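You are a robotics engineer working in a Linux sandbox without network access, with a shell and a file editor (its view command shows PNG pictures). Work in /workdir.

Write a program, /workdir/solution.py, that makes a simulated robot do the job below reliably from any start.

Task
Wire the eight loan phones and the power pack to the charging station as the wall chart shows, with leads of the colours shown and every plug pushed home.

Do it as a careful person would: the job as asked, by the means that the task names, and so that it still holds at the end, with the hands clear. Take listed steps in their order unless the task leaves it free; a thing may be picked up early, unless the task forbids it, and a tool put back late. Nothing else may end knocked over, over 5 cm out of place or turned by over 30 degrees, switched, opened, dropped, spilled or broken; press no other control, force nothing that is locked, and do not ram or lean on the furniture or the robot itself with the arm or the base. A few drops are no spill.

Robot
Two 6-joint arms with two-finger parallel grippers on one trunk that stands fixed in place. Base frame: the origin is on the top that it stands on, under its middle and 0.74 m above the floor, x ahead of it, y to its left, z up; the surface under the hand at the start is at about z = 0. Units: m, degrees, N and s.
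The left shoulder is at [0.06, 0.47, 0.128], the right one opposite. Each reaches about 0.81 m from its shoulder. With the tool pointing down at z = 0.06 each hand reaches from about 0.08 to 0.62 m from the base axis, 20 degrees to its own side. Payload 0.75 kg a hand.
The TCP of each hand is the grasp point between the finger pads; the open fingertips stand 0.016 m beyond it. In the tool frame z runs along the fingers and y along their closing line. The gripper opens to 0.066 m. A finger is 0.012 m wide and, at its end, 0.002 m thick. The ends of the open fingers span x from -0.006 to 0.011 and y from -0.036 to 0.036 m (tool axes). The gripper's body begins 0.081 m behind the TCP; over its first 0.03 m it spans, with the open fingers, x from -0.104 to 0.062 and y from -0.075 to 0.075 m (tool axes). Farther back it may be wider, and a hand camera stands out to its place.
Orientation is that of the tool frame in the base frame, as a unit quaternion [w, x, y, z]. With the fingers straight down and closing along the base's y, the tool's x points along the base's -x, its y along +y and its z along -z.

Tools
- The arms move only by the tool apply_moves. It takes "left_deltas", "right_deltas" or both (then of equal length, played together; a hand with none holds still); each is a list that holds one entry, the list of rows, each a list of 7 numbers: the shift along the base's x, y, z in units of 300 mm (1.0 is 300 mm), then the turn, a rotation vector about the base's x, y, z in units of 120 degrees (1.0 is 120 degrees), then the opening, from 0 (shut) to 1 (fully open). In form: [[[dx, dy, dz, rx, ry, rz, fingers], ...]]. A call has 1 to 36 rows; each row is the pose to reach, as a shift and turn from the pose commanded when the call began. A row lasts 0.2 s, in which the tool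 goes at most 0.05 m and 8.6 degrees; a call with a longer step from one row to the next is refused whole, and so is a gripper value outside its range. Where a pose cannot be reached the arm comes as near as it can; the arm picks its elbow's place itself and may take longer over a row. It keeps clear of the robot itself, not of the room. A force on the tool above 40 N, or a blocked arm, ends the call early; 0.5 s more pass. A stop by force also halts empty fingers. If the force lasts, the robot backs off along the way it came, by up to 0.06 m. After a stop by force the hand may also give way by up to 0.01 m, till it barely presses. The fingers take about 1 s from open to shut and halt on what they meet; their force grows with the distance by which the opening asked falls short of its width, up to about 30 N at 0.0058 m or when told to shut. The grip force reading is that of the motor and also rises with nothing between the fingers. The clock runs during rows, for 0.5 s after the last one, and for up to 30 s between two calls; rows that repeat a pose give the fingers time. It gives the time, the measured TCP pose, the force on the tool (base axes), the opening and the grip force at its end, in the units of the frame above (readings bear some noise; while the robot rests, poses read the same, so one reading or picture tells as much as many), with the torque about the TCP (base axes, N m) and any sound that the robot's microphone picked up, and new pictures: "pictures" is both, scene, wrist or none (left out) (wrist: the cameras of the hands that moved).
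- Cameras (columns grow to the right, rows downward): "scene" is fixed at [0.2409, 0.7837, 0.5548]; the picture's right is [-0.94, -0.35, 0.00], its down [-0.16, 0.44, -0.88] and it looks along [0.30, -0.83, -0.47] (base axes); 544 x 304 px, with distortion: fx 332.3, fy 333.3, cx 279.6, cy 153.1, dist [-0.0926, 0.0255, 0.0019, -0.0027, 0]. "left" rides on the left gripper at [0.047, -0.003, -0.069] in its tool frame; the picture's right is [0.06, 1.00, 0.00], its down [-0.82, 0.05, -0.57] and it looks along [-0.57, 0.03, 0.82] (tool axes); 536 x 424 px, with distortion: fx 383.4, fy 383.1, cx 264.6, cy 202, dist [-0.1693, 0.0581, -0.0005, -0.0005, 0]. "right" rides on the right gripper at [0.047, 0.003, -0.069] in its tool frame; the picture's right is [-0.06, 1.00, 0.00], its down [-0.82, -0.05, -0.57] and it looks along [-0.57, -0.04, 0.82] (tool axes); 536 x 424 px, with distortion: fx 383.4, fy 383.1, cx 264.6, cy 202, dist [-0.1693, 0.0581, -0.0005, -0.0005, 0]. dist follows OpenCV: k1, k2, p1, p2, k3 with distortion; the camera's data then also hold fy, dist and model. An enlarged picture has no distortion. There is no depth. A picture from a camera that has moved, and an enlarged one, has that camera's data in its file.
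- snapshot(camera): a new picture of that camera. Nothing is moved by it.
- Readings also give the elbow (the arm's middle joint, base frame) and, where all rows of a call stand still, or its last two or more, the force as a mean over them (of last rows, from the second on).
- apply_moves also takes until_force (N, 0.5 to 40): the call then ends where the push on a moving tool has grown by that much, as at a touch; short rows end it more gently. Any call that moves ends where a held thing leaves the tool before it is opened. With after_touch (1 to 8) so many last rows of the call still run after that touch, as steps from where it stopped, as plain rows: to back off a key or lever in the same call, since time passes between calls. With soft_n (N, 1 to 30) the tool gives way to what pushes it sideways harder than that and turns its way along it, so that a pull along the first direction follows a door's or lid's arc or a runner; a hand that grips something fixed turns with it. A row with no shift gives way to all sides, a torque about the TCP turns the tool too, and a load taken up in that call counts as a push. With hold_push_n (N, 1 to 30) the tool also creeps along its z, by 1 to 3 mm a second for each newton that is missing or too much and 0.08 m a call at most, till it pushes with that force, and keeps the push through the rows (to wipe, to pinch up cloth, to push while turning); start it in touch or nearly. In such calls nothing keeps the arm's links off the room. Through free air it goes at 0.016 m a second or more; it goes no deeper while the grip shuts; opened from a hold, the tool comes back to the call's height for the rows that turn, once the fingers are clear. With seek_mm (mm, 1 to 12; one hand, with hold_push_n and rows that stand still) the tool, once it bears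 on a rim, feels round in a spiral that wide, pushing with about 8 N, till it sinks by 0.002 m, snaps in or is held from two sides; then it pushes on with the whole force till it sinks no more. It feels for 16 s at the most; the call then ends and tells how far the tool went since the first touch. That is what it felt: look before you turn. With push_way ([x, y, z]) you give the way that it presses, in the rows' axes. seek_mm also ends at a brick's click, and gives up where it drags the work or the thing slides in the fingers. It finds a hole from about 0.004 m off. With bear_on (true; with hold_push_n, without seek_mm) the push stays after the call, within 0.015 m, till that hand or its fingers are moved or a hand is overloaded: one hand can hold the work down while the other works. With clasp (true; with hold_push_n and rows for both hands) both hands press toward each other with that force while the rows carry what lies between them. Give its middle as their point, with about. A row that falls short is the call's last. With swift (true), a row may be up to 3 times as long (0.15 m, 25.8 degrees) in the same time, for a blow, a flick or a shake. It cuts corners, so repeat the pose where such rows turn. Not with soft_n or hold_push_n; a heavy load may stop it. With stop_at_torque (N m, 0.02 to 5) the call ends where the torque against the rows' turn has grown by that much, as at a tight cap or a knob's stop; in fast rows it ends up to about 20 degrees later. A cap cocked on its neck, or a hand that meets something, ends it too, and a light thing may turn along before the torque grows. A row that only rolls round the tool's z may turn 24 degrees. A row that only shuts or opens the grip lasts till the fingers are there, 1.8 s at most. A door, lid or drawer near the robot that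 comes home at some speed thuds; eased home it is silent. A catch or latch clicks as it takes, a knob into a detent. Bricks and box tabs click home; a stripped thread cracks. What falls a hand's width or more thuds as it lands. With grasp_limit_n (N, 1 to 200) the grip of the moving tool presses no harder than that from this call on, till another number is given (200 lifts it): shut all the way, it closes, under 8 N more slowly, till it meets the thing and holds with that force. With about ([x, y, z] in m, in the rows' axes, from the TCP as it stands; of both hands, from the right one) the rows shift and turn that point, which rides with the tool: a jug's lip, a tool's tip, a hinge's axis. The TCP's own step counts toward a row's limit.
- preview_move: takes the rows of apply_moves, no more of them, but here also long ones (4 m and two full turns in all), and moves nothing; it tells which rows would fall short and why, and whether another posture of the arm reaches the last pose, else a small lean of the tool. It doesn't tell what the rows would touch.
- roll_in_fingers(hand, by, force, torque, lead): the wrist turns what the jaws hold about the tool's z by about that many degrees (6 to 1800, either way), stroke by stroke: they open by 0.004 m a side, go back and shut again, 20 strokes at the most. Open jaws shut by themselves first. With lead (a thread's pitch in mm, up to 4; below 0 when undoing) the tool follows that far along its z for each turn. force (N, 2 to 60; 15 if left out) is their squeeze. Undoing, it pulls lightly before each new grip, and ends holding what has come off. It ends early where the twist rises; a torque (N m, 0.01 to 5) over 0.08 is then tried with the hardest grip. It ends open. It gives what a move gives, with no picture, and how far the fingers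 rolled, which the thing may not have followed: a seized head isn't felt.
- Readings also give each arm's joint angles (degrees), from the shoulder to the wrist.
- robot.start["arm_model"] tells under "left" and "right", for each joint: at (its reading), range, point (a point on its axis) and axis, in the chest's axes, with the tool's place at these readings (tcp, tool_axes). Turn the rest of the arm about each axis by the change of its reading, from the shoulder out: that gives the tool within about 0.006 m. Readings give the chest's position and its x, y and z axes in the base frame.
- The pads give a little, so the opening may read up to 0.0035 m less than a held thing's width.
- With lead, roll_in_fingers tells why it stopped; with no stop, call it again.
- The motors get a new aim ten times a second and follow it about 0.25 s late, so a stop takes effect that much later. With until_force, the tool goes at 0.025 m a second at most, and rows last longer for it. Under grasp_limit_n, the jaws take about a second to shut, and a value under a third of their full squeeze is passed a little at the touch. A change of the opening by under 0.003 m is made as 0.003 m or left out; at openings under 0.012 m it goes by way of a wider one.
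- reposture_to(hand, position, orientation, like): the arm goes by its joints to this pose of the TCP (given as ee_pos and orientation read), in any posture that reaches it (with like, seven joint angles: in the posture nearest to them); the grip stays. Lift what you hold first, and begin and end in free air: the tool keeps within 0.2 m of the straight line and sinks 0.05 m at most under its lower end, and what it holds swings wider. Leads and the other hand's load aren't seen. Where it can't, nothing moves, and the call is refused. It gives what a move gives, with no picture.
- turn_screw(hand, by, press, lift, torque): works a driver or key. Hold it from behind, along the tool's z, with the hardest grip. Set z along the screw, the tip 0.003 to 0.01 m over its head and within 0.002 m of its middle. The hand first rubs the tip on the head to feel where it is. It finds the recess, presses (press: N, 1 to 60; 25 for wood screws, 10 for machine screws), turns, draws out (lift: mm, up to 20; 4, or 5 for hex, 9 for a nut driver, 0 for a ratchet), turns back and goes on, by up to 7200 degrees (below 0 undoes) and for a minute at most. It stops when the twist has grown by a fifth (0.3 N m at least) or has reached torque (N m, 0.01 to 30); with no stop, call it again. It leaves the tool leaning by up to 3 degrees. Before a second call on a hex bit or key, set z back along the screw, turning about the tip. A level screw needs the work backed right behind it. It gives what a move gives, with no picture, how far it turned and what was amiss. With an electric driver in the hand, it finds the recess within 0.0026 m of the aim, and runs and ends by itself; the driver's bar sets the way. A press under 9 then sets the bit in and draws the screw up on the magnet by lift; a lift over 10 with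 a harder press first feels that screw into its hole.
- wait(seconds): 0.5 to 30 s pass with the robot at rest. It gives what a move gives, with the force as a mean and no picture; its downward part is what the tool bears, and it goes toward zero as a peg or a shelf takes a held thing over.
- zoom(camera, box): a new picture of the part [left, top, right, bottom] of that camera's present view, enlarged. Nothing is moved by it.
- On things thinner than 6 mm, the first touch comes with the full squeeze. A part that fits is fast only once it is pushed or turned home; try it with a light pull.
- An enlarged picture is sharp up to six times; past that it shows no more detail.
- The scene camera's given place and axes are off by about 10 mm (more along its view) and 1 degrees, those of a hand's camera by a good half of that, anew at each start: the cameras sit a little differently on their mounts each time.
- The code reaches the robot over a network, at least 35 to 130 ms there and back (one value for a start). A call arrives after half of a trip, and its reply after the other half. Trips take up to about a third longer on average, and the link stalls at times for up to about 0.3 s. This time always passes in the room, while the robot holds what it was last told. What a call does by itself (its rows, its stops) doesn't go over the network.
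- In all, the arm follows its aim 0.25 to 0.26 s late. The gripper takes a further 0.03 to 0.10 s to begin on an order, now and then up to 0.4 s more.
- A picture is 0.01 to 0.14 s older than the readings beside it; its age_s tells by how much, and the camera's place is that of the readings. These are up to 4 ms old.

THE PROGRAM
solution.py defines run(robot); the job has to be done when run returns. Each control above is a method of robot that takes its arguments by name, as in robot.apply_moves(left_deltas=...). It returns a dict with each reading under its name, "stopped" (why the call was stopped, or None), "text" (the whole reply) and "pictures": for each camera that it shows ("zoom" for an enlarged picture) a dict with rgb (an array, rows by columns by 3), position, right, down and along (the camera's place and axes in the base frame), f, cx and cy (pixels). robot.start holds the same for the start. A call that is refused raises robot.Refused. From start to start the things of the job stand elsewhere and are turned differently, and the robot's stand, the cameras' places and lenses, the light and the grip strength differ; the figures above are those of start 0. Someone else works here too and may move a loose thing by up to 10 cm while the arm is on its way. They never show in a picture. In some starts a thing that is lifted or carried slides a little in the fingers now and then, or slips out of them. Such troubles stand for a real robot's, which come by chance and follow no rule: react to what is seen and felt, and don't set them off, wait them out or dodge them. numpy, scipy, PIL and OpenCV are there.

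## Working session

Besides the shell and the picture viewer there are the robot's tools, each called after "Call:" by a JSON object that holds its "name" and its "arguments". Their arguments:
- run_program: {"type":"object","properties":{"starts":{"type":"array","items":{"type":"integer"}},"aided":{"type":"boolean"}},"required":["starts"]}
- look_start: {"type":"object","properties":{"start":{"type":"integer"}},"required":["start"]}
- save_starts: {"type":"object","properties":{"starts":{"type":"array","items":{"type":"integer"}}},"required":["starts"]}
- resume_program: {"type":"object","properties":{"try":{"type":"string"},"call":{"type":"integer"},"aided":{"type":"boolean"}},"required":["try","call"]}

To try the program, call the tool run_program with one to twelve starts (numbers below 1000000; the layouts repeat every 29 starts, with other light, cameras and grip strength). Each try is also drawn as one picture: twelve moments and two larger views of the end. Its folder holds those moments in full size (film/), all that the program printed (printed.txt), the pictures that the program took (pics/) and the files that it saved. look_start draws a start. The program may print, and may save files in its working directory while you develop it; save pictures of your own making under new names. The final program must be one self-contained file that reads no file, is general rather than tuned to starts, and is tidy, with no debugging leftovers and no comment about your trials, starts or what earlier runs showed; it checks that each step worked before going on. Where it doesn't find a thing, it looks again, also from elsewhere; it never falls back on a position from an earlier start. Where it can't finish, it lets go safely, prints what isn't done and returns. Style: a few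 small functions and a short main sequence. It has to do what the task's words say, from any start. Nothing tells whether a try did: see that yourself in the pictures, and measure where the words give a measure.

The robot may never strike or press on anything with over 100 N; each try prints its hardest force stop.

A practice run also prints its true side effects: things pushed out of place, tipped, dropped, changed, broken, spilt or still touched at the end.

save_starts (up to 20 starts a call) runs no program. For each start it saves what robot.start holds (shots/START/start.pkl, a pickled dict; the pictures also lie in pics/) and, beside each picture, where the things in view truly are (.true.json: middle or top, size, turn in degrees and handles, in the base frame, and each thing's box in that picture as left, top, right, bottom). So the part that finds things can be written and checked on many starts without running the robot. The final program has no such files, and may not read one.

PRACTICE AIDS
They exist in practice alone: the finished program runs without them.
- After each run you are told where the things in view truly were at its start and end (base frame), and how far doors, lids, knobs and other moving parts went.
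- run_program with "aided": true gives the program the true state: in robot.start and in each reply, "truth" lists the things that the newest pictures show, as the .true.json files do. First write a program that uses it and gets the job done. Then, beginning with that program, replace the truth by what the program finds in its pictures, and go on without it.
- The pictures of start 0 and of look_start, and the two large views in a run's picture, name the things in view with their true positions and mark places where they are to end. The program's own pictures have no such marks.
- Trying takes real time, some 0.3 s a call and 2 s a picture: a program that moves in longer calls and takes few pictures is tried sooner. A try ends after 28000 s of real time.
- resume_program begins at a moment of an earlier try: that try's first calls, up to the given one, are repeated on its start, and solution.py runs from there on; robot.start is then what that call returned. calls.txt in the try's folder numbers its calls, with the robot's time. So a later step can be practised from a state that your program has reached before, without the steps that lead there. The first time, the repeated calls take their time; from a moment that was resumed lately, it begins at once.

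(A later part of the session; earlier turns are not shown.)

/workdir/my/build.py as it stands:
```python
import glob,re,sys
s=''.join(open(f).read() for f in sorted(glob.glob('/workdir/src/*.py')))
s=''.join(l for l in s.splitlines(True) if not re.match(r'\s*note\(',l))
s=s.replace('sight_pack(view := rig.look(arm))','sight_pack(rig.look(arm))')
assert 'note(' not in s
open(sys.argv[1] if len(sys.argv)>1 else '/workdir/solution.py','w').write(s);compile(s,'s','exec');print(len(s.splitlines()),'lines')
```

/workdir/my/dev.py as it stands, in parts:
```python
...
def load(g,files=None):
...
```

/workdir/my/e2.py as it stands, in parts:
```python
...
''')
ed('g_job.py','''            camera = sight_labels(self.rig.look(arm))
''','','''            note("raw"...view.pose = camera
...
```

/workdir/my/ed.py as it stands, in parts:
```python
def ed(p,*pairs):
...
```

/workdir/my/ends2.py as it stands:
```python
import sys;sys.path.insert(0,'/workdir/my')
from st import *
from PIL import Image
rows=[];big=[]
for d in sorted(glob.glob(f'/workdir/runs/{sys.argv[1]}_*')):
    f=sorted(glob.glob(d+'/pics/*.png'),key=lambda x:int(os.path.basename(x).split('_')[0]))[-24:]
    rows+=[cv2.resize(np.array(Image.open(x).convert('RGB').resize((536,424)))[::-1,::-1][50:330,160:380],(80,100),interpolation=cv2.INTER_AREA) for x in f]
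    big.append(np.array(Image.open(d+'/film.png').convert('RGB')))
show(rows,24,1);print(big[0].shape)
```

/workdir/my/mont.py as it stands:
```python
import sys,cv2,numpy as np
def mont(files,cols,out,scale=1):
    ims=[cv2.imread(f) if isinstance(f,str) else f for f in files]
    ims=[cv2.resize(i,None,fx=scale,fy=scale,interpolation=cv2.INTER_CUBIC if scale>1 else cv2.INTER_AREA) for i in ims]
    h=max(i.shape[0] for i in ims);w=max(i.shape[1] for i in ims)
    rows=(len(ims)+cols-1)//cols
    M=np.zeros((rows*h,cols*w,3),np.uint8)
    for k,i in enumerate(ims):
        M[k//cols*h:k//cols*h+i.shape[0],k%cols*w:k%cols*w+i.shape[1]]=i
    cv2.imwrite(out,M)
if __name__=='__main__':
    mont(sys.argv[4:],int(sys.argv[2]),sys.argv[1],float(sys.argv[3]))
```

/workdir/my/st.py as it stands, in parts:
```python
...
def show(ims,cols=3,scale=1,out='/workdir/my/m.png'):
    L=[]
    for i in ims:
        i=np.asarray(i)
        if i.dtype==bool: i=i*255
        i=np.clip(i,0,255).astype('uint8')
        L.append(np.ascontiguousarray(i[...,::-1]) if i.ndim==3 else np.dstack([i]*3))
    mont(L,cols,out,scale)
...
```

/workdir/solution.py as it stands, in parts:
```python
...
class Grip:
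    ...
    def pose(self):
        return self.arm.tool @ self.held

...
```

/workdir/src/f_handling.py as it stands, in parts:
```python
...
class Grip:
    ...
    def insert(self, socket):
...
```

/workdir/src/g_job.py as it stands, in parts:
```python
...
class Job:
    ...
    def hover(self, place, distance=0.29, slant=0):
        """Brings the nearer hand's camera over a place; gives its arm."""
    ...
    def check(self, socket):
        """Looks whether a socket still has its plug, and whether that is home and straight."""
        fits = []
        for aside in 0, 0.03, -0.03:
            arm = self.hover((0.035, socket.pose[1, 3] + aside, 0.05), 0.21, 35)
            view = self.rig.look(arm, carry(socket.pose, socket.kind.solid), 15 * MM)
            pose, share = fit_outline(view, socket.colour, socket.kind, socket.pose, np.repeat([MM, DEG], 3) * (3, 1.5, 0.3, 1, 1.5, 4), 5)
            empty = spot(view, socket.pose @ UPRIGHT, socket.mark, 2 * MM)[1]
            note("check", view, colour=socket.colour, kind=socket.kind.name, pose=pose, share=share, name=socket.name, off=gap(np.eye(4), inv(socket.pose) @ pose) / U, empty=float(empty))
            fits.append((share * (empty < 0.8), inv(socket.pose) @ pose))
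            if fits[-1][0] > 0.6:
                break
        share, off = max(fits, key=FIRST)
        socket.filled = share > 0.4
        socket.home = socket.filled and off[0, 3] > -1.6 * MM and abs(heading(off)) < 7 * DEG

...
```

View /workdir/my/m.png

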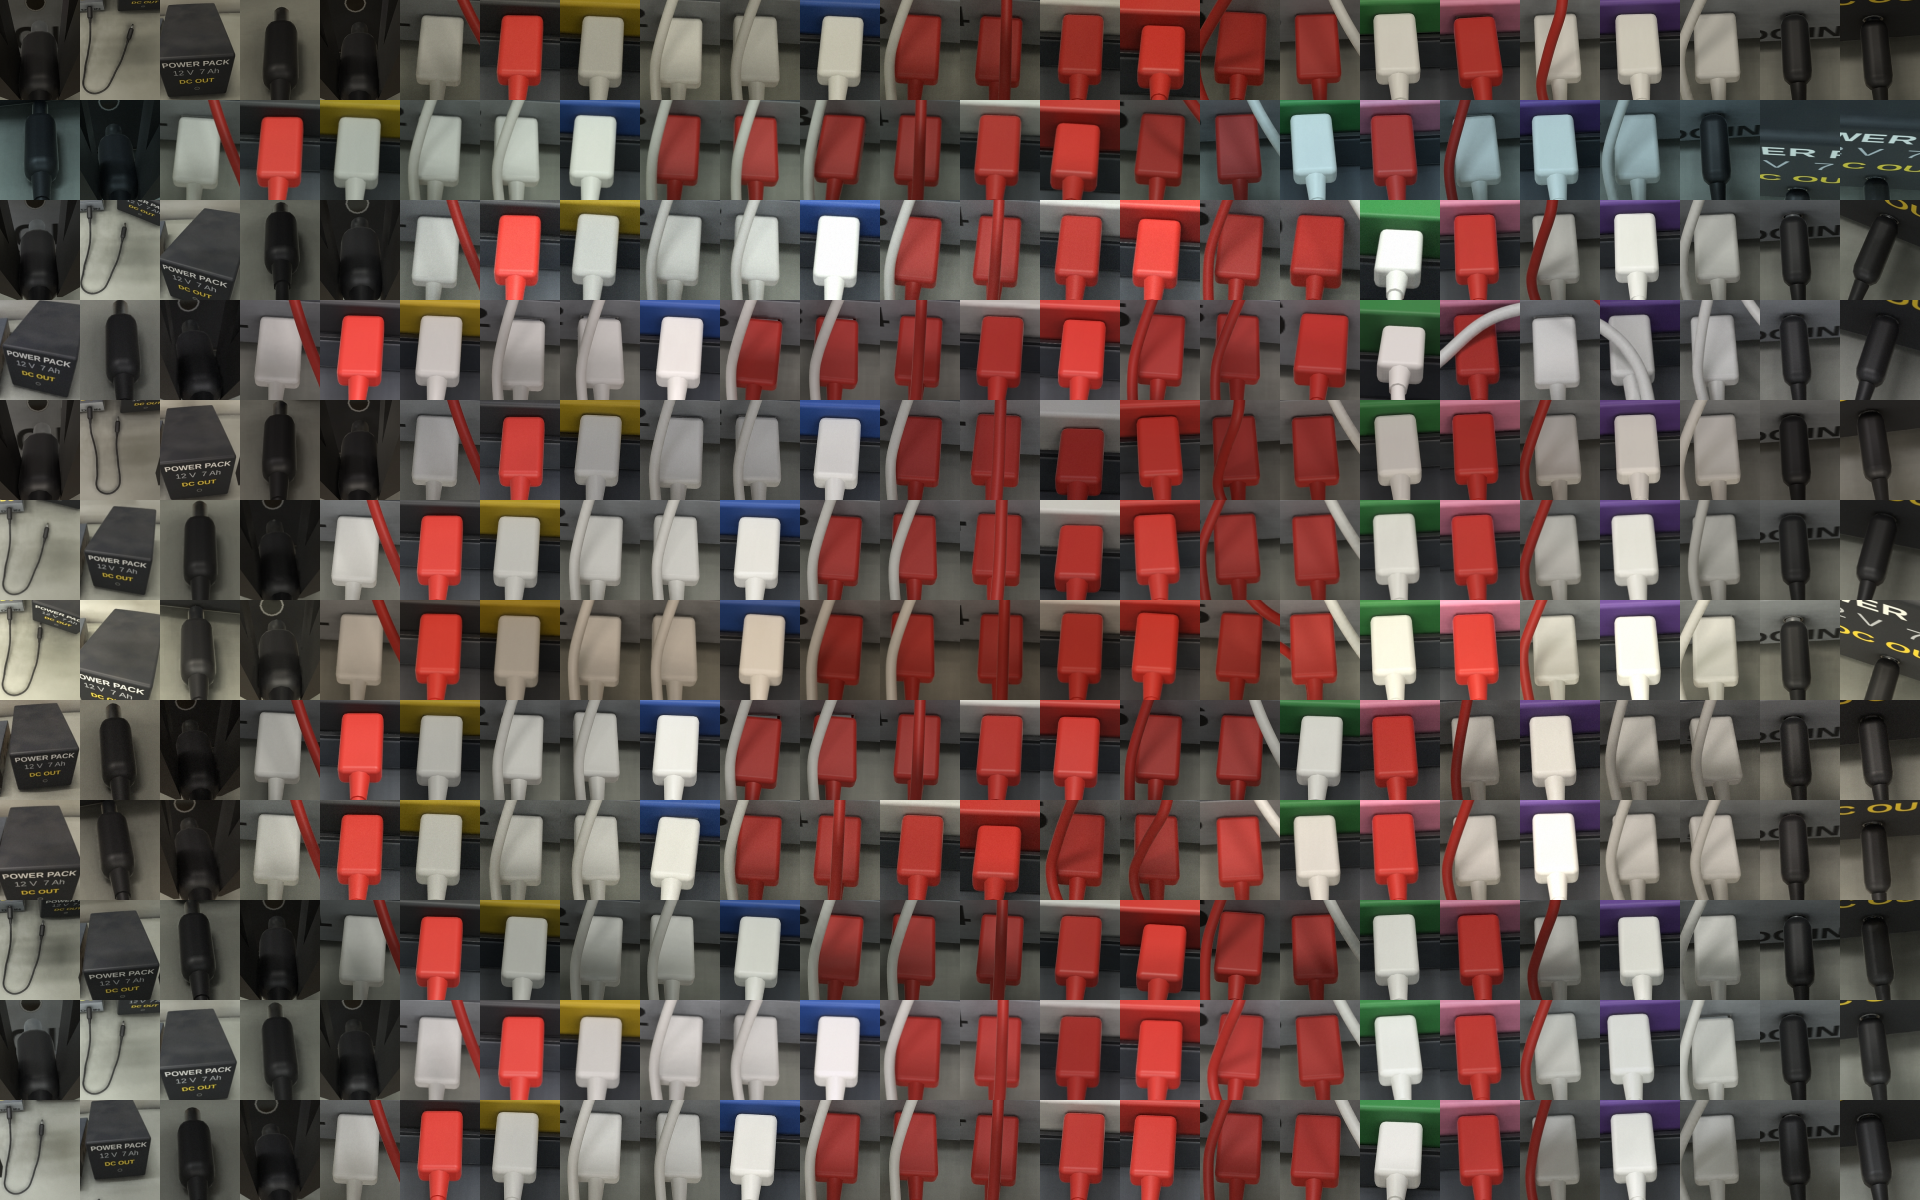

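View /workdir/runs/051_start180/film.png

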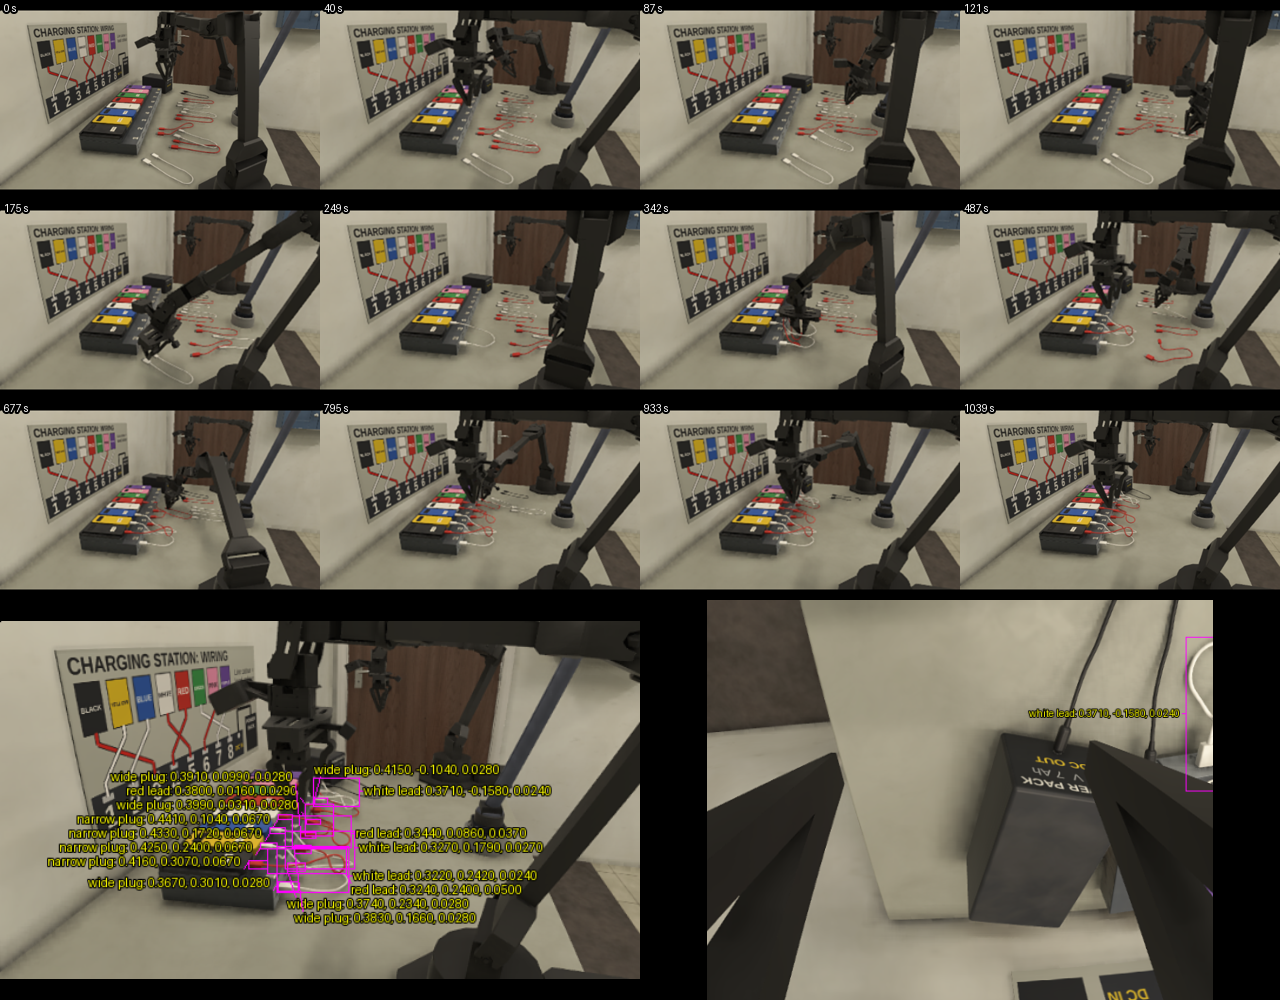

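```bash
cd /workdir; python - <<'E'
import sys;sys.path.insert(0,'/workdir/my')
from st import *
from PIL import Image
import json
L=[]
for s,k in ((174,14),(175,13),(182,12)):
    f=sorted(glob.glob(f'/workdir/runs/051_start{s}/pics/*.png'),key=lambda x:int(os.path.basename(x).split('_')[0]))[-24:][k]
    j=json.load(open(f[:-4]+'.json'));print(s,j['along'])
    im=np.array(Image.open(f).convert('RGB'))[::-1,::-1].astype('f');L.append(255*(im/255)**.7)
show(L,3,1)
E
```

```text
174 [0.7477, -0.0216, -0.6636]
175 [0.7458, 0.1567, -0.6475]
182 [0.7457, 0.0187, -0.6661]
```

View /workdir/my/m.png

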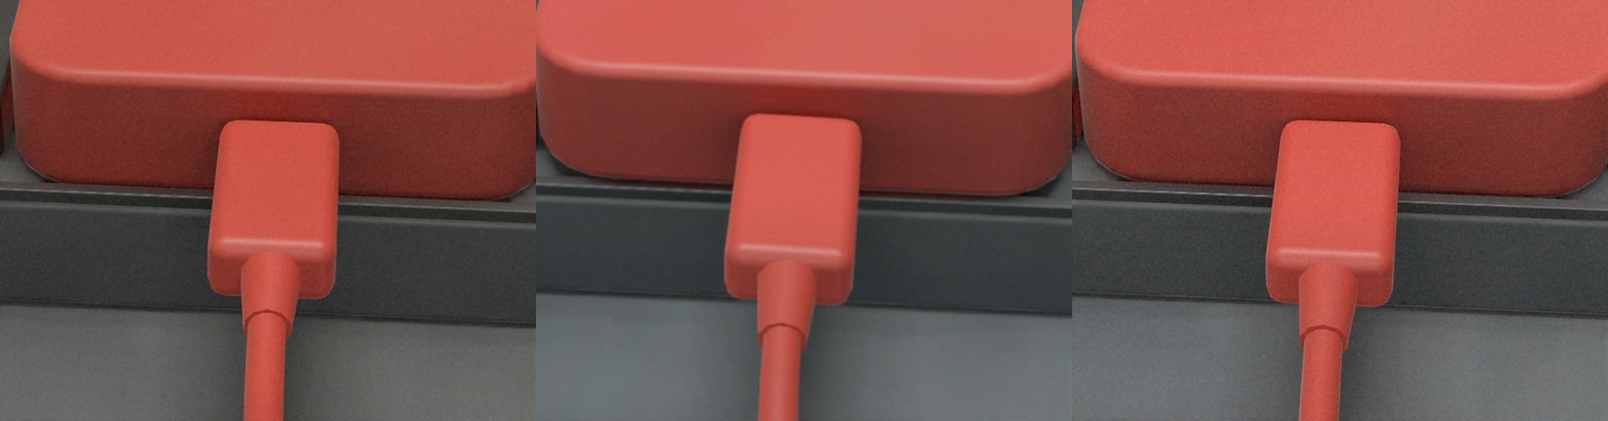

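```bash
cd /workdir; python - <<'E'
import sys;sys.path.insert(0,'/workdir/my')
from st import *
from PIL import Image
import json
f=[x for x in sorted(glob.glob('/workdir/runs/051_start180/pics/*.png'),key=lambda x:int(os.path.basename(x).split('_')[0])) if 'zoom' not in x]
f=[x for x in f if -0.16<json.load(open(x[:-4]+'.json'))['position'][1]<0.1][-7::3]
print(f)
show([np.array(Image.open(x).convert('RGB'))[::-1,::-1] for x in f],3,1)
E
```

```text
['/workdir/runs/051_start180/pics/343_right.png', '/workdir/runs/051_start180/pics/401_right.png', '/workdir/runs/051_start180/pics/496_right.png']
```

View /workdir/my/m.png

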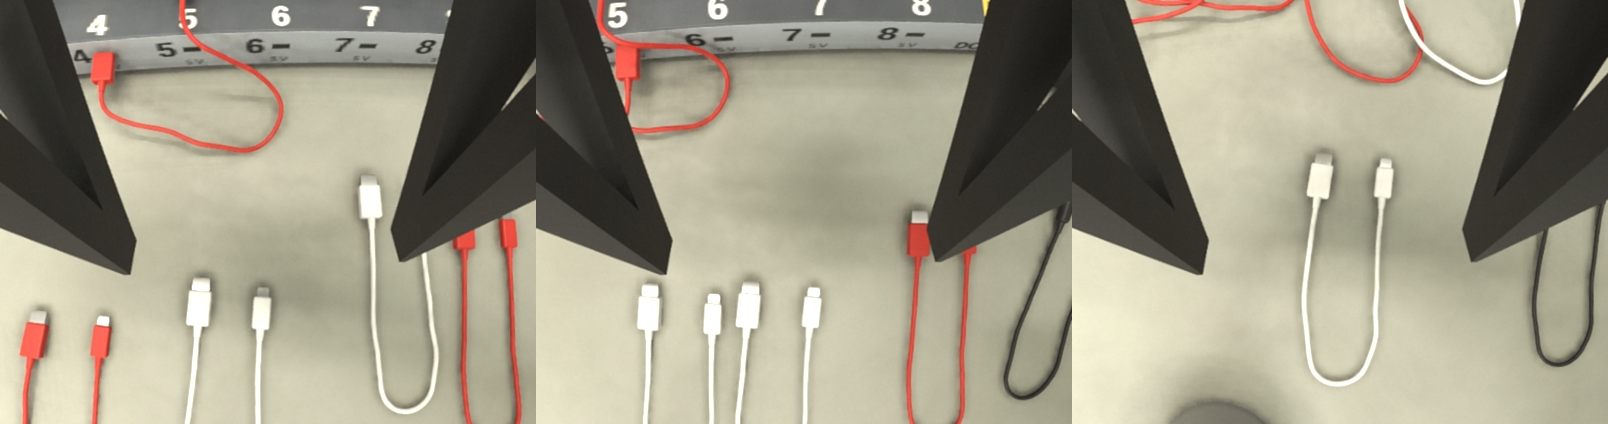

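```bash
cd /workdir; for d in runs/03[57]_* runs/04[578]_*; do a=$(grep " pack at=" $d/out.txt | sed 's/.*at=//' | tr -d '[]' | awk '{printf "(%d,%d,%d) ",$1,$2,$6}' | cut -c1-50); b=$(grep "check.*power pack" $d/out.txt | sed 's/.*share=\([0-9.]*\).*/\1/' | tr '\n' ' '); echo "${d#runs/} $a | $b"; done | sort -t'(' -k2 -n | awk 'NR<=14 || NR%6==0'
```

```text
037_start1 (-48,-353,-6) (-48,-353,-6) (-48,-352,-6)  | 0.62 
045_start1 (-48,-353,-6) (-48,-353,-6)  | 0.55 0.76 
047_start122 (-39,-351,-20) (-39,-351,-20)  | 0.95 
048_start166 (-29,-364,-3) (-29,-364,-3)  | 0.94 
047_start135 (-26,-359,0) (-26,-359,0)  | 0.87 
035_start19 (-25,-358,0) (-25,-358,0)  | 0.91 
037_start8 (-25,-360,0)  | 
045_start8 (-25,-360,0) (-25,-360,0)  | 0.91 
035_start2 (-22,-359,-25) (-22,-359,-25)  | 0.87 
047_start118 (-22,-359,-25) (-22,-359,-24)  | 0.86 
045_start9 (-17,-371,3) (-16,-370,3)  | 0.85 
048_start165 (-17,-369,-1) (-16,-368,-1)  | 0.86 
037_start28 (-15,-365,-18) (-14,-365,-18)  | 0.78 
045_start23 (-15,-363,-22) (-14,-362,-22)  | 0.81 
037_start22 (-13,-369,0)  | 
047_start126 (-11,-367,2) (-10,-367,2)  | 0.83 
035_start17 (-1,-363,0)  | 
045_start3 (5,-357,-19) (6,-357,-19)  | 0.73 
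048_start158 (9,-354,-31) (11,-353,-31)  | 0.53 0.82 
037_start14 (19,-358,-15)  | 
045_start11 (21,-365,3) (21,-365,3)  | 0.68 
047_start128 (28,-362,3) (28,-362,3)  | 0.71 
```

```bash
cd /workdir/my; python - <<'E'
from ed import ed
ed('g_job.py','self.hover((0.035, socket.pose[1, 3] + aside, 0.05), 0.21, 35)','self.hover((0.035 + min(socket.pose[0, 3], 0), socket.pose[1, 3] + aside, 0.05), 0.21, 35)')
E
python lint.py; python build.py; rm -rf src_v11; cp -r ../src src_v11; cp ../solution.py final_v11.py
```

```text
attrs? {'random': 155, 'as_matrix': 273, 'Refused': 356, 'as_rotvec': 42, 'start': 351}
unused ['LABEL', 'SOCKET', 'VOLTS']
1471 lines
```

Call:
{"name": "run_program", "arguments": {"starts": [186,187,188,189,190,191,192,193,194,195,196,197]}}

```text
start 186: the program ran to its end; ended at 1049 s after 581 calls; force stops 6, the hardest at 40 N; side effects: none; picture: runs/052_start186/film.png
truly, at the start (base frame, m): white lead middle [0.225, 0.305, 0.002]; wide plug middle [0.315, 0.335, 0.004], turned -84.0 degrees; narrow plug middle [0.319, 0.295, 0.004], turned -84.0 degrees; red lead middle [0.229, 0.174, 0.002]; wide plug middle [0.314, 0.224, 0.004], turned -69.0 degrees; narrow plug middle [0.318, 0.19, 0.004], turned -68.0 degrees; white lead middle [0.238, 0.133, 0.004]; wide plug middle [0.335, 0.144, 0.004], turned -93.0 degrees; narrow plug middle [0.326, 0.106, 0.004], turned -91.0 degrees; red lead middle [0.211, 0.044, 0.002]; wide plug middle [0.303, 0.069, 0.004], turned -87.0 degrees; narrow plug middle [0.304, 0.029, 0.004], turned -87.0 degrees; red lead middle [0.233, -0.027, 0.002]; wide plug middle [0.326, -0.006, 0.004], turned -90.0 degrees; narrow plug middle [0.326, -0.046, 0.004], turned -90.0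 degrees; white lead middle [0.234, -0.109, 0.002]
truly, at the end (base frame, m): white lead middle [0.324, 0.215, 0.022]; wide plug middle [0.377, 0.264, 0.028], turned -93.0 degrees; narrow plug middle [0.424, 0.193, 0.067], turned -93.0 degrees; red lead middle [0.313, 0.014, 0.023]; wide plug middle [0.368, 0.06, 0.028], turned -93.0 degrees; narrow plug middle [0.415, -0.011, 0.067], turned -92.0 degrees; white lead middle [0.319, 0.15, 0.022]; wide plug middle [0.374, 0.196, 0.028], turned -93.0 degrees; narrow plug middle [0.421, 0.126, 0.067], turned -93.0 degrees; red lead middle [0.317, 0.053, 0.042]; wide plug middle [0.365, -0.008, 0.028], turned -93.0 degrees; narrow plug middle [0.418, 0.057, 0.067], turned -92.0 degrees; red lead middle [0.328, 0.213, 0.038]; wide plug middle [0.37, 0.129, 0.028], turned -97.0 degrees; narrow plug middle [0.426, 0.259, 0.067], turned -87.0 degrees; white lead middle [0.313, -0.127, 0.038]
All leads are wired and their plugs are home.

start 187: the program ran to its end; ended at 962 s after 520 calls; force stops 6, the hardest at 40 N; side effects: none; picture: runs/052_start187/film.png
truly, at the start (base frame, m): white lead middle [0.295, 0.368, 0.002]; wide plug middle [0.39, 0.375, 0.004], turned -98.0 degrees; narrow plug middle [0.384, 0.336, 0.004], turned -98.0 degrees; red lead middle [0.3, 0.243, 0.002]; wide plug middle [0.388, 0.28, 0.004], turned -79.0 degrees; narrow plug middle [0.395, 0.241, 0.004], turned -79.0 degrees; white lead middle [0.253, 0.147, 0.002]; wide plug middle [0.328, 0.205, 0.004], turned -64.0 degrees; narrow plug middle [0.345, 0.169, 0.004], turned -64.0 degrees; red lead middle [0.296, 0.092, 0.002]; wide plug middle [0.388, 0.117, 0.004], turned -87.0 degrees; narrow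 plug middle [0.39, 0.077, 0.004], turned -87.0 degrees; red lead middle [0.319, 0.011, 0.002]; wide plug middle [0.406, 0.041, 0.004], turned -78.0 degrees; narrow plug middle [0.415, 0.002, 0.004], turned -78.0 degrees; white lead middle [0.234, -0.032, 0.002]
truly, at the end (base frame, m): white lead middle [0.389, 0.255, 0.023]; red lead middle [0.39, 0.053, 0.022]; white lead middle [0.39, 0.187, 0.022]; wide plug middle [0.442, 0.237, 0.028], turned -89.0 degrees; red lead middle [0.396, 0.093, 0.038]; wide plug middle [0.445, 0.034, 0.028], turned -89.0 degrees; narrow plug middle [0.494, 0.102, 0.067], turned -89.0 degrees; red lead middle [0.393, 0.252, 0.038]; white lead middle [0.396, -0.152, 0.023]; wide plug middle [0.448, -0.103, 0.028], turned -89.0 degrees; narrow plug middle [0.499, -0.169, 0.067], turned -89.0 degrees; white lead middle [0.401, -0.088, 0.039]; wide plug middle [0.448, -0.17, 0.028], turned -90.0 degrees; red lead middle [0.393, -0.078, 0.025]; wide plug middle [0.447, -0.035, 0.028], turned -89.0 degrees; narrow plug middle [0.498, -0.102, 0.067], turned -89.0 degrees
All leads are wired and their plugs are home.

start 188: the program ran to its end; ended at 1201 s after 656 calls; force stops 13, the hardest at 40 N; side effects: none; picture: runs/052_start188/film.png
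truly, at the start (base frame, m): white lead middle [0.265, 0.375, 0.002]; wide plug middle [0.36, 0.38, 0.004], turned -100.0 degrees; narrow plug middle [0.353, 0.34, 0.004], turned -100.0 degrees; red lead middle [0.246, 0.244, 0.003]; wide plug middle [0.338, 0.277, 0.004], turned -78.0 degrees; narrow plug middle [0.335, 0.247, 0.004], turned -73.0 degrees; white lead middle [0.239, 0.197, 0.003]; wide plug middle [0.333, 0.195, 0.004], turned -102.0 degrees; narrow plug middle [0.327, 0.162, 0.004], turned -100.0 degrees; red lead middle [0.276, 0.097, 0.002]; wide plug middle [0.368, 0.124, 0.004], turned -86.0 degrees; narrow plug middle [0.37, 0.084, 0.004], turned -86.0 degrees; red lead middle [0.276, 0.012, 0.002]; wide plug middle [0.364, 0.048, 0.004], turned -80.0 degrees; narrow plug middle [0.371, 0.009, 0.004], turned -80.0 degrees; white lead middle [0.256, -0.056, 0.002]
truly, at the end (base frame, m): white lead middle [0.355, 0.26, 0.022]; wide plug middle [0.407, 0.312, 0.028], turned -88.0 degrees; narrow plug middle [0.459, 0.246, 0.067], turned -88.0 degrees; red lead middle [0.362, 0.059, 0.022]; wide plug middle [0.414, 0.108, 0.028], turned -88.0 degrees; narrow plug middle [0.467, 0.042, 0.067], turned -88.0 degrees; white lead middle [0.358, 0.193, 0.023]; wide plug middle [0.409, 0.244, 0.028], turned -87.0 degrees; narrow plug middle [0.462, 0.179, 0.067], turned -88.0 degrees; red lead middle [0.365, 0.099, 0.04]; wide plug middle [0.417, 0.04, 0.028], turned -88.0 degrees; narrow plug middle [0.464, 0.109, 0.067], turned -88.0 degrees; red lead middle [0.362, 0.257, 0.04]; wide plug middle [0.412, 0.176, 0.028], turned -88.0 degrees; narrow plug middle [0.457, 0.313, 0.067], turned -87.0 degrees; white lead middle [0.372, -0.147,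 0.023]
Setback: the plug has shifted in the fingers.
All leads are wired and their plugs are home.

start 189: the program ran to its end; ended at 975 s after 522 calls; force stops 0; side effects: none; picture: runs/052_start189/film.png
truly, at the start (base frame, m): white lead middle [0.228, 0.263, 0.002]; wide plug middle [0.31, 0.31, 0.004], turned -72.0 degrees; narrow plug middle [0.322, 0.272, 0.004], turned -73.0 degrees; red lead middle [0.172, 0.23, 0.003]; wide plug middle [0.266, 0.207, 0.005], turned -112.0 degrees; white lead middle [0.215, 0.139, 0.002]; wide plug middle [0.31, 0.146, 0.004], turned -99.0 degrees; narrow plug middle [0.304, 0.106, 0.004], turned -99.0 degrees; red lead middle [0.233, 0.05, 0.002]; wide plug middle [0.326, 0.07, 0.004], turned -90.0 degrees; narrow plug middle [0.326, 0.03, 0.004], turned -90.0 degrees; red lead middle [0.211, -0.036, 0.002]; wide plug middle [0.302, -0.008, 0.004], turned -86.0 degrees; narrow plug middle [0.305, -0.048, 0.004], turned -86.0 degrees; white lead middle [0.228, -0.105, 0.002]; wide plug middle [0.32, -0.083, 0.004], turned -89.0 degrees
truly, at the end (base frame, m): white lead middle [0.311, 0.218, 0.023]; red lead middle [0.317, 0.016, 0.022]; white lead middle [0.313, 0.15, 0.023]; wide plug middle [0.364, 0.201, 0.028], turned -86.0 degrees; red lead middle [0.319, 0.056, 0.041]; wide plug middle [0.371, -0.002, 0.028], turned -88.0 degrees; narrow plug middle [0.419, 0.067, 0.067], turned -88.0 degrees; red lead middle [0.317, 0.216, 0.039]; wide plug middle [0.366, 0.134, 0.028], turned -90.0 degrees; white lead middle [0.324, -0.191, 0.022]; wide plug middle [0.374, -0.139, 0.028], turned -87.0 degrees; narrow plug middle [0.427, -0.205, 0.067], turned -88.0 degrees; white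 lead middle [0.328, -0.126, 0.038]; wide plug middle [0.377, -0.206, 0.028], turned -88.0 degrees; red lead middle [0.325, -0.125, 0.024]; wide plug middle [0.373, -0.071, 0.028], turned -88.0 degrees
All leads are wired and their plugs are home.

start 190: the program ran to its end; ended at 1040 s after 570 calls; force stops 4, the hardest at 40 N; side effects: none; picture: runs/052_start190/film.png
truly, at the start (base frame, m): white lead middle [0.23, 0.232, 0.002]; wide plug middle [0.32, 0.261, 0.004], turned -84.0 degrees; narrow plug middle [0.323, 0.221, 0.004], turned -84.0 degrees; red lead middle [0.234, 0.16, 0.002]; wide plug middle [0.326, 0.185, 0.004], turned -87.0 degrees; narrow plug middle [0.328, 0.145, 0.004], turned -87.0 degrees; white lead middle [0.289, 0.114, 0.002]; wide plug middle [0.386, 0.114, 0.004], turned -111.0 degrees; narrow plug middle [0.371, 0.077, 0.004], turned -111.0 degrees; red lead middle [0.277, -0.044, 0.003]; wide plug middle [0.351, 0.013, 0.004], turned -63.0 degrees; narrow plug middle [0.365, -0.009, 0.004], turned -60.0 degrees; red lead middle [0.278, -0.085, 0.003]; wide plug middle [0.369, -0.062, 0.005], turned -89.0 degrees; narrow plug middle [0.373, -0.099, 0.004], turned -87.0 degrees; white lead middle [0.29, -0.145, 0.002]
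truly, at the end (base frame, m): white lead middle [0.365, 0.165, 0.023]; red lead middle [0.37, -0.041, 0.025]; wide plug middle [0.418, 0.012, 0.028], turned -90.0 degrees; narrow plug middle [0.468, -0.056, 0.067], turned -90.0 degrees; white lead middle [0.371, 0.082, 0.023]; red lead middle [0.369, 0.003, 0.038]; wide plug middle [0.418, -0.057, 0.028], turned -90.0 degrees; red lead middle [0.371, 0.163, 0.038]; white lead middle [0.368, -0.241, 0.023]; wide plug middle [0.419, -0.192, 0.028], turned -90.0 degrees; narrow plug middle [0.469, -0.26, 0.068], turned -90.0 degrees; white lead middle [0.373, -0.178, 0.038]; red lead middle [0.368, -0.176, 0.023]; narrow plug middle [0.469, -0.192, 0.067], turned -90.0 degrees; black lead middle [0.34, -0.371, 0.015]; round plug middle [0.419, -0.319, 0.028], turned -90.0 degrees
Setback: a move was cut short.
All leads are wired and their plugs are home.

start 191: the program ran to its end; ended at 1000 s after 532 calls; force stops 1, the hardest at 40 N; side effects: none; picture: runs/052_start191/film.png
truly, at the start (base frame, m): white lead middle [0.185, 0.298, 0.002]; wide plug middle [0.28, 0.298, 0.004], turned -102.0 degrees; narrow plug middle [0.271, 0.259, 0.004], turned -102.0 degrees; red lead middle [0.106, 0.18, 0.002]; wide plug middle [0.198, 0.207, 0.004], turned -86.0 degrees; narrow plug middle [0.2, 0.168, 0.004], turned -86.0 degrees; white lead middle [0.203, 0.136, 0.002]; wide plug middle [0.296, 0.158, 0.004], turned -89.0 degrees; narrow plug middle [0.295, 0.118, 0.004], turned -90.0 degrees; red lead middle [0.163, 0.049, 0.002]; wide plug middle [0.255, 0.072, 0.004], turned -88.0 degrees; narrow plug middle [0.256, 0.032, 0.004], turned -88.0 degrees; red lead middle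 [0.195, -0.032, 0.002]; wide plug middle [0.286, -0.002, 0.004], turned -84.0 degrees; narrow plug middle [0.29, -0.042, 0.004], turned -84.0 degrees; white lead middle [0.183, -0.103, 0.002]
truly, at the end (base frame, m): white lead middle [0.275, 0.209, 0.023]; wide plug middle [0.327, 0.259, 0.028], turned -92.0 degrees; narrow plug middle [0.377, 0.19, 0.067], turned -91.0 degrees; red lead middle [0.272, 0.009, 0.022]; wide plug middle [0.325, 0.055, 0.028], turned -91.0 degrees; narrow plug middle [0.375, -0.013, 0.067], turned -91.0 degrees; white lead middle [0.275, 0.141, 0.022]; wide plug middle [0.327, 0.191, 0.028], turned -90.0 degrees; narrow plug middle [0.376, 0.122, 0.067], turned -91.0 degrees; red lead middle [0.276, 0.048, 0.039]; wide plug middle [0.325, -0.013, 0.028], turned -91.0 degrees; narrow plug middle [0.375, 0.054, 0.069], turned -91.0 degrees; red lead middle [0.28, 0.206, 0.039]; wide plug middle [0.326, 0.123, 0.028], turned -91.0 degrees; narrow plug middle [0.378, 0.258, 0.067], turned -90.0 degrees; white lead middle [0.277, -0.134, 0.039]
All leads are wired and their plugs are home.

start 192: the program ran to its end; ended at 1074 s after 560 calls; force stops 9, the hardest at 40 N; side effects: none; picture: runs/052_start192/film.png
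truly, at the start (base frame, m): white lead middle [0.292, 0.392, 0.002]; wide plug middle [0.385, 0.373, 0.004], turned -114.0 degrees; narrow plug middle [0.368, 0.337, 0.004], turned -114.0 degrees; red lead middle [0.311, 0.321, 0.002]; wide plug middle [0.4, 0.286, 0.004], turned -124.0 degrees; narrow plug middle [0.377, 0.253, 0.004], turned -124.0 degrees; white lead middle [0.274, 0.188, 0.002]; wide plug middle [0.366, 0.211, 0.004], turned -88.0 degrees; narrow plug middle [0.367, 0.171, 0.004], turned -88.0 degrees; red lead middle [0.312, 0.128, 0.002]; wide plug middle [0.407, 0.127, 0.004], turned -103.0 degrees; narrow plug middle [0.398, 0.088, 0.004], turned -103.0 degrees; red lead middle [0.269, 0.047, 0.002]; wide plug middle [0.364, 0.043, 0.004], turned -104.0 degrees; narrow plug middle [0.354, 0.005, 0.004], turned -104.0 degrees; white lead middle [0.298, -0.057, 0.004]
truly, at the end (base frame, m): white lead middle [0.387, 0.267, 0.022]; wide plug middle [0.438, 0.317, 0.028], turned -91.0 degrees; narrow plug middle [0.488, 0.249, 0.067], turned -90.0 degrees; red lead middle [0.385, 0.066, 0.023]; wide plug middle [0.439, 0.113, 0.028], turned -90.0 degrees; white lead middle [0.387, 0.198, 0.022]; wide plug middle [0.439, 0.248, 0.028], turned -90.0 degrees; narrow plug middle [0.489, 0.18, 0.067], turned -90.0 degrees; red lead middle [0.39, 0.263, 0.039]; wide plug middle [0.439, 0.18, 0.028], turned -90.0 degrees; narrow plug middle [0.489, 0.316, 0.067], turned -90.0 degrees; red lead middle [0.389, -0.075, 0.023]; wide plug middle [0.44, -0.023, 0.028], turned -90.0 degrees; narrow plug middle [0.49, -0.092, 0.067], turned -90.0 degrees; white lead middle [0.388, -0.139, 0.024]; wide plug middle [0.439, -0.092, 0.029], turned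 -90.0 degrees
All leads are wired and their plugs are home.

start 193: the program ran to its end; ended at 983 s after 523 calls; force stops 0; side effects: none; picture: runs/052_start193/film.png
truly, at the start (base frame, m): white lead middle [0.12, 0.292, 0.002]; wide plug middle [0.203, 0.339, 0.004], turned -73.0 degrees; red lead middle [0.238, 0.288, 0.002]; wide plug middle [0.314, 0.349, 0.004], turned -80.0 degrees; narrow plug middle [0.321, 0.31, 0.004], turned -80.0 degrees; white lead middle [0.203, 0.196, 0.002]; wide plug middle [0.295, 0.22, 0.004], turned -88.0 degrees; narrow plug middle [0.296, 0.18, 0.004], turned -88.0 degrees; red lead middle [0.146, 0.088, 0.002]; wide plug middle [0.236, 0.127, 0.004], turned -77.0 degrees; red lead middle [0.167, 0.036, 0.003]; wide plug middle [0.26, 0.05, 0.004], turned -95.0 degrees; narrow plug middle [0.259, 0.009, 0.004], turned -92.0 degrees; white lead middle [0.147, -0.048, 0.002]; wide plug middle [0.24, -0.026, 0.004], turned -89.0 degrees; white lead middle [0.22, -0.11, 0.002]
truly, at the end (base frame, m): white lead middle [0.308, 0.192, 0.022]; red lead middle [0.307, 0.094, 0.055]; wide plug middle [0.359, 0.04, 0.028], turned -90.0 degrees; narrow plug middle [0.409, 0.107, 0.067], turned -90.0 degrees; white lead middle [0.308, 0.262, 0.023]; red lead middle [0.306, 0.058, 0.023]; wide plug middle [0.359, 0.108, 0.028], turned -90.0 degrees; narrow plug middle [0.409, 0.039, 0.067], turned -90.0 degrees; red lead middle [0.314, 0.259, 0.038]; white lead middle [0.306, -0.145, 0.023]; wide plug middle [0.358, -0.097, 0.028], turned -90.0 degrees; narrow plug middle [0.407, -0.165, 0.068], turned -91.0 degrees; white lead middle [0.312, -0.082, 0.037]; red lead middle [0.308, -0.079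, 0.024]; wide plug middle [0.358, -0.029, 0.028], turned -90.0 degrees; black lead middle [0.254, -0.261, 0.013]
All leads are wired and their plugs are home.

start 194: the program ran to its end; ended at 1031 s after 555 calls; force stops 4, the hardest at 40 N; side effects: none; picture: runs/052_start194/film.png
truly, at the start (base frame, m): white lead middle [0.259, 0.315, 0.002]; wide plug middle [0.347, 0.351, 0.004], turned -80.0 degrees; narrow plug middle [0.354, 0.312, 0.004], turned -80.0 degrees; red lead middle [0.179, 0.201, 0.002]; wide plug middle [0.273, 0.216, 0.004], turned -93.0 degrees; narrow plug middle [0.271, 0.176, 0.004], turned -93.0 degrees; white lead middle [0.269, 0.197, 0.004]; wide plug middle [0.362, 0.212, 0.004], turned -94.0 degrees; narrow plug middle [0.359, 0.173, 0.004], turned -94.0 degrees; red lead middle [0.264, 0.079, 0.003]; wide plug middle [0.345, 0.123, 0.004], turned -73.0 degrees; narrow plug middle [0.358, 0.099, 0.004], turned -72.0 degrees; red lead middle [0.265, 0.043, 0.003]; wide plug middle [0.363, 0.04, 0.005], turned -101.0 degrees; narrow plug middle [0.349, 0.006, 0.004], turned -97.0 degrees; white lead middle [0.266, -0.062, 0.002]
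truly, at the end (base frame, m): white lead middle [0.361, 0.253, 0.022]; wide plug middle [0.409, 0.307, 0.028], turned -86.0 degrees; narrow plug middle [0.465, 0.244, 0.067], turned -85.0 degrees; red lead middle [0.378, 0.052, 0.023]; wide plug middle [0.427, 0.104, 0.028], turned -85.0 degrees; narrow plug middle [0.483, 0.04, 0.067], turned -85.0 degrees; white lead middle [0.366, 0.19, 0.022]; wide plug middle [0.415, 0.239, 0.028], turned -84.0 degrees; narrow plug middle [0.471, 0.176, 0.067], turned -85.0 degrees; red lead middle [0.368, 0.251, 0.038]; wide plug middle [0.421, 0.172, 0.028], turned -86.0 degrees; narrow plug middle [0.459, 0.311, 0.067], turned -84.0 degrees; red lead middle [0.377, 0.09, 0.044]; wide plug middle [0.433, 0.036, 0.028], turned -85.0 degrees; narrow plug middle [0.477, 0.108, 0.067], turned -85.0 degrees; white lead middle [0.397, -0.152, 0.023]
All leads are wired and their plugs are home.

start 195: the program ran to its end; ended at 1018 s after 540 calls; force stops 3, the hardest at 40 N; side effects: none; picture: runs/052_start195/film.png
truly, at the start (base frame, m): white lead middle [0.25, 0.247, 0.002]; wide plug middle [0.338, 0.282, 0.004], turned -81.0 degrees; narrow plug middle [0.344, 0.242, 0.004], turned -81.0 degrees; red lead middle [0.275, 0.145, 0.002]; wide plug middle [0.368, 0.168, 0.004], turned -88.0 degrees; narrow plug middle [0.369, 0.128, 0.004], turned -88.0 degrees; white lead middle [0.283, 0.075, 0.002]; wide plug middle [0.376, 0.096, 0.004], turned -90.0 degrees; narrow plug middle [0.376, 0.056, 0.004], turned -90.0 degrees; red lead middle [0.236, 0.004, 0.002]; wide plug middle [0.329, 0.025, 0.004], turned -90.0 degrees; narrow plug middle [0.328, -0.015, 0.004], turned -90.0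 degrees; red lead middle [0.256, -0.077, 0.002]; wide plug middle [0.348, -0.052, 0.004], turned -87.0 degrees; narrow plug middle [0.35, -0.092, 0.004], turned -87.0 degrees; white lead middle [0.262, -0.149, 0.002]
truly, at the end (base frame, m): white lead middle [0.368, 0.162, 0.023]; red lead middle [0.382, -0.041, 0.023]; white lead middle [0.373, 0.094, 0.023]; red lead middle [0.381, 0.0, 0.041]; wide plug middle [0.435, -0.057, 0.028], turned -87.0 degrees; narrow plug middle [0.481, 0.015, 0.067], turned -87.0 degrees; red lead middle [0.375, 0.159, 0.04]; white lead middle [0.395, -0.245, 0.022]; white lead middle [0.396, -0.18, 0.037]; wide plug middle [0.446, -0.26, 0.028], turned -88.0 degrees; red lead middle [0.394, -0.18, 0.023]; narrow plug middle [0.493, -0.19, 0.067], turned -87.0 degrees; black lead middle [0.349, -0.363, 0.012]; round plug middle [0.45, -0.318, 0.027], turned -87.0 degrees; round plug middle [0.426, -0.422, 0.028], turned -91.0 degrees; address label middle [0.311, 0.61, 0.075], turned -90.0 degrees
truly, parts that move: brown mailer right inner wall turns from 90 (shut) to 0 (open) degrees: 0 at the start, 0 to 0 on the way, 0 at the end
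Setback: the plug has shifted in the fingers.
All leads are wired and their plugs are home.

start 196: the program ran to its end; ended at 1218 s after 639 calls; force stops 0; side effects: none; picture: runs/052_start196/film.png
truly, at the start (base frame, m): white lead middle [0.117, 0.304, 0.002]; wide plug middle [0.205, 0.339, 0.004], turned -80.0 degrees; red lead middle [0.11, 0.189, 0.002]; white lead middle [0.068, 0.08, 0.003]; wide plug middle [0.162, 0.094, 0.004], turned -94.0 degrees; red lead middle [0.133, 0.049, 0.002]; red lead middle [0.129, -0.017, 0.002]; white lead middle [0.133, -0.102, 0.002]; white lead middle [0.111, -0.18, 0.002]; red lead middle [0.111, -0.249, 0.002]; black lead middle [0.056, -0.327, 0.002]; loan phone middle [0.392, 0.127, 0.068], turned -88.0 degrees; loan phone middle [0.39, 0.195, 0.068], turned -88.0 degrees; loan phone middle [0.4, -0.145, 0.068], turned -88.0 degrees; loan phone middle [0.394, 0.059, 0.068], turned -88.0 degrees; loan phone middle [0.398, -0.077, 0.068], turned -88.0 degrees
truly, at the end (base frame, m): white lead middle [0.205, 0.207, 0.022]; red lead middle [0.211, 0.004, 0.022]; white lead middle [0.208, 0.139, 0.022]; red lead middle [0.216, 0.046, 0.034]; wide plug middle [0.265, -0.013, 0.028], turned -88.0 degrees; narrow plug middle [0.313, 0.056, 0.067], turned -88.0 degrees; red lead middle [0.211, 0.204, 0.039]; white lead middle [0.223, -0.136, 0.037]; wide plug middle [0.271, -0.217, 0.028], turned -88.0 degrees; white lead middle [0.219, -0.2, 0.023]; narrow plug middle [0.321, -0.216, 0.068], turned -88.0 degrees; red lead middle [0.22, -0.136, 0.024]; black lead middle [0.178, -0.327, 0.013]; round plug middle [0.272, -0.275, 0.027], turned -88.0 degrees; round plug middle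 [0.263, -0.383, 0.028], turned -88.0 degrees; power pack middle [0.36, -0.38, 0.048], turned -88.0 degrees
Setback: a move was cut short.
All leads are wired and their plugs are home.

start 197: the program ran to its end; ended at 1019 s after 535 calls; force stops 5, the hardest at 40 N; side effects: none; picture: runs/052_start197/film.png
truly, at the start (base frame, m): white lead middle [0.235, 0.346, 0.002]; wide plug middle [0.33, 0.347, 0.004], turned -102.0 degrees; narrow plug middle [0.322, 0.308, 0.004], turned -102.0 degrees; red lead middle [0.243, 0.214, 0.002]; wide plug middle [0.338, 0.222, 0.004], turned -97.0 degrees; narrow plug middle [0.333, 0.183, 0.004], turned -97.0 degrees; white lead middle [0.264, 0.113, 0.002]; wide plug middle [0.355, 0.141, 0.004], turned -85.0 degrees; narrow plug middle [0.358, 0.101, 0.004], turned -85.0 degrees; red lead middle [0.233, 0.049, 0.002]; wide plug middle [0.326, 0.07, 0.004], turned -90.0 degrees; narrow plug middle [0.326, 0.03, 0.004], turned -90.0 degrees; red lead middle [0.194, -0.025, 0.002]; wide plug middle [0.286, -0.002, 0.004], turned -88.0 degrees; narrow plug middle [0.287, -0.042, 0.004], turned -88.0 degrees; white lead middle [0.231, -0.103, 0.002]
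truly, at the end (base frame, m): white lead middle [0.331, 0.209, 0.022]; wide plug middle [0.382, 0.26, 0.028], turned -91.0 degrees; narrow plug middle [0.433, 0.192, 0.067], turned -92.0 degrees; red lead middle [0.331, 0.007, 0.022]; wide plug middle [0.384, 0.055, 0.028], turned -90.0 degrees; white lead middle [0.332, 0.142, 0.022]; wide plug middle [0.383, 0.191, 0.028], turned -90.0 degrees; narrow plug middle [0.434, 0.123, 0.067], turned -90.0 degrees; red lead middle [0.335, 0.048, 0.038]; wide plug middle [0.384, -0.013, 0.028], turned -90.0 degrees; narrow plug middle [0.434, 0.056, 0.067], turned -90.0 degrees; red lead middle [0.337, 0.206, 0.039]; wide plug middle [0.384, 0.123, 0.028], turned -90.0 degrees; narrow plug middle [0.433, 0.259, 0.067], turned -89.0 degrees; white lead middle [0.334, -0.198, 0.023]; wide plug middle [0.385, -0.149, 0.028], turned -90.0 degrees
All leads are wired and their plugs are home.
```

```bash
cd /workdir; python my/ends2.py 052
```

```text
(1000, 1280, 3)
```

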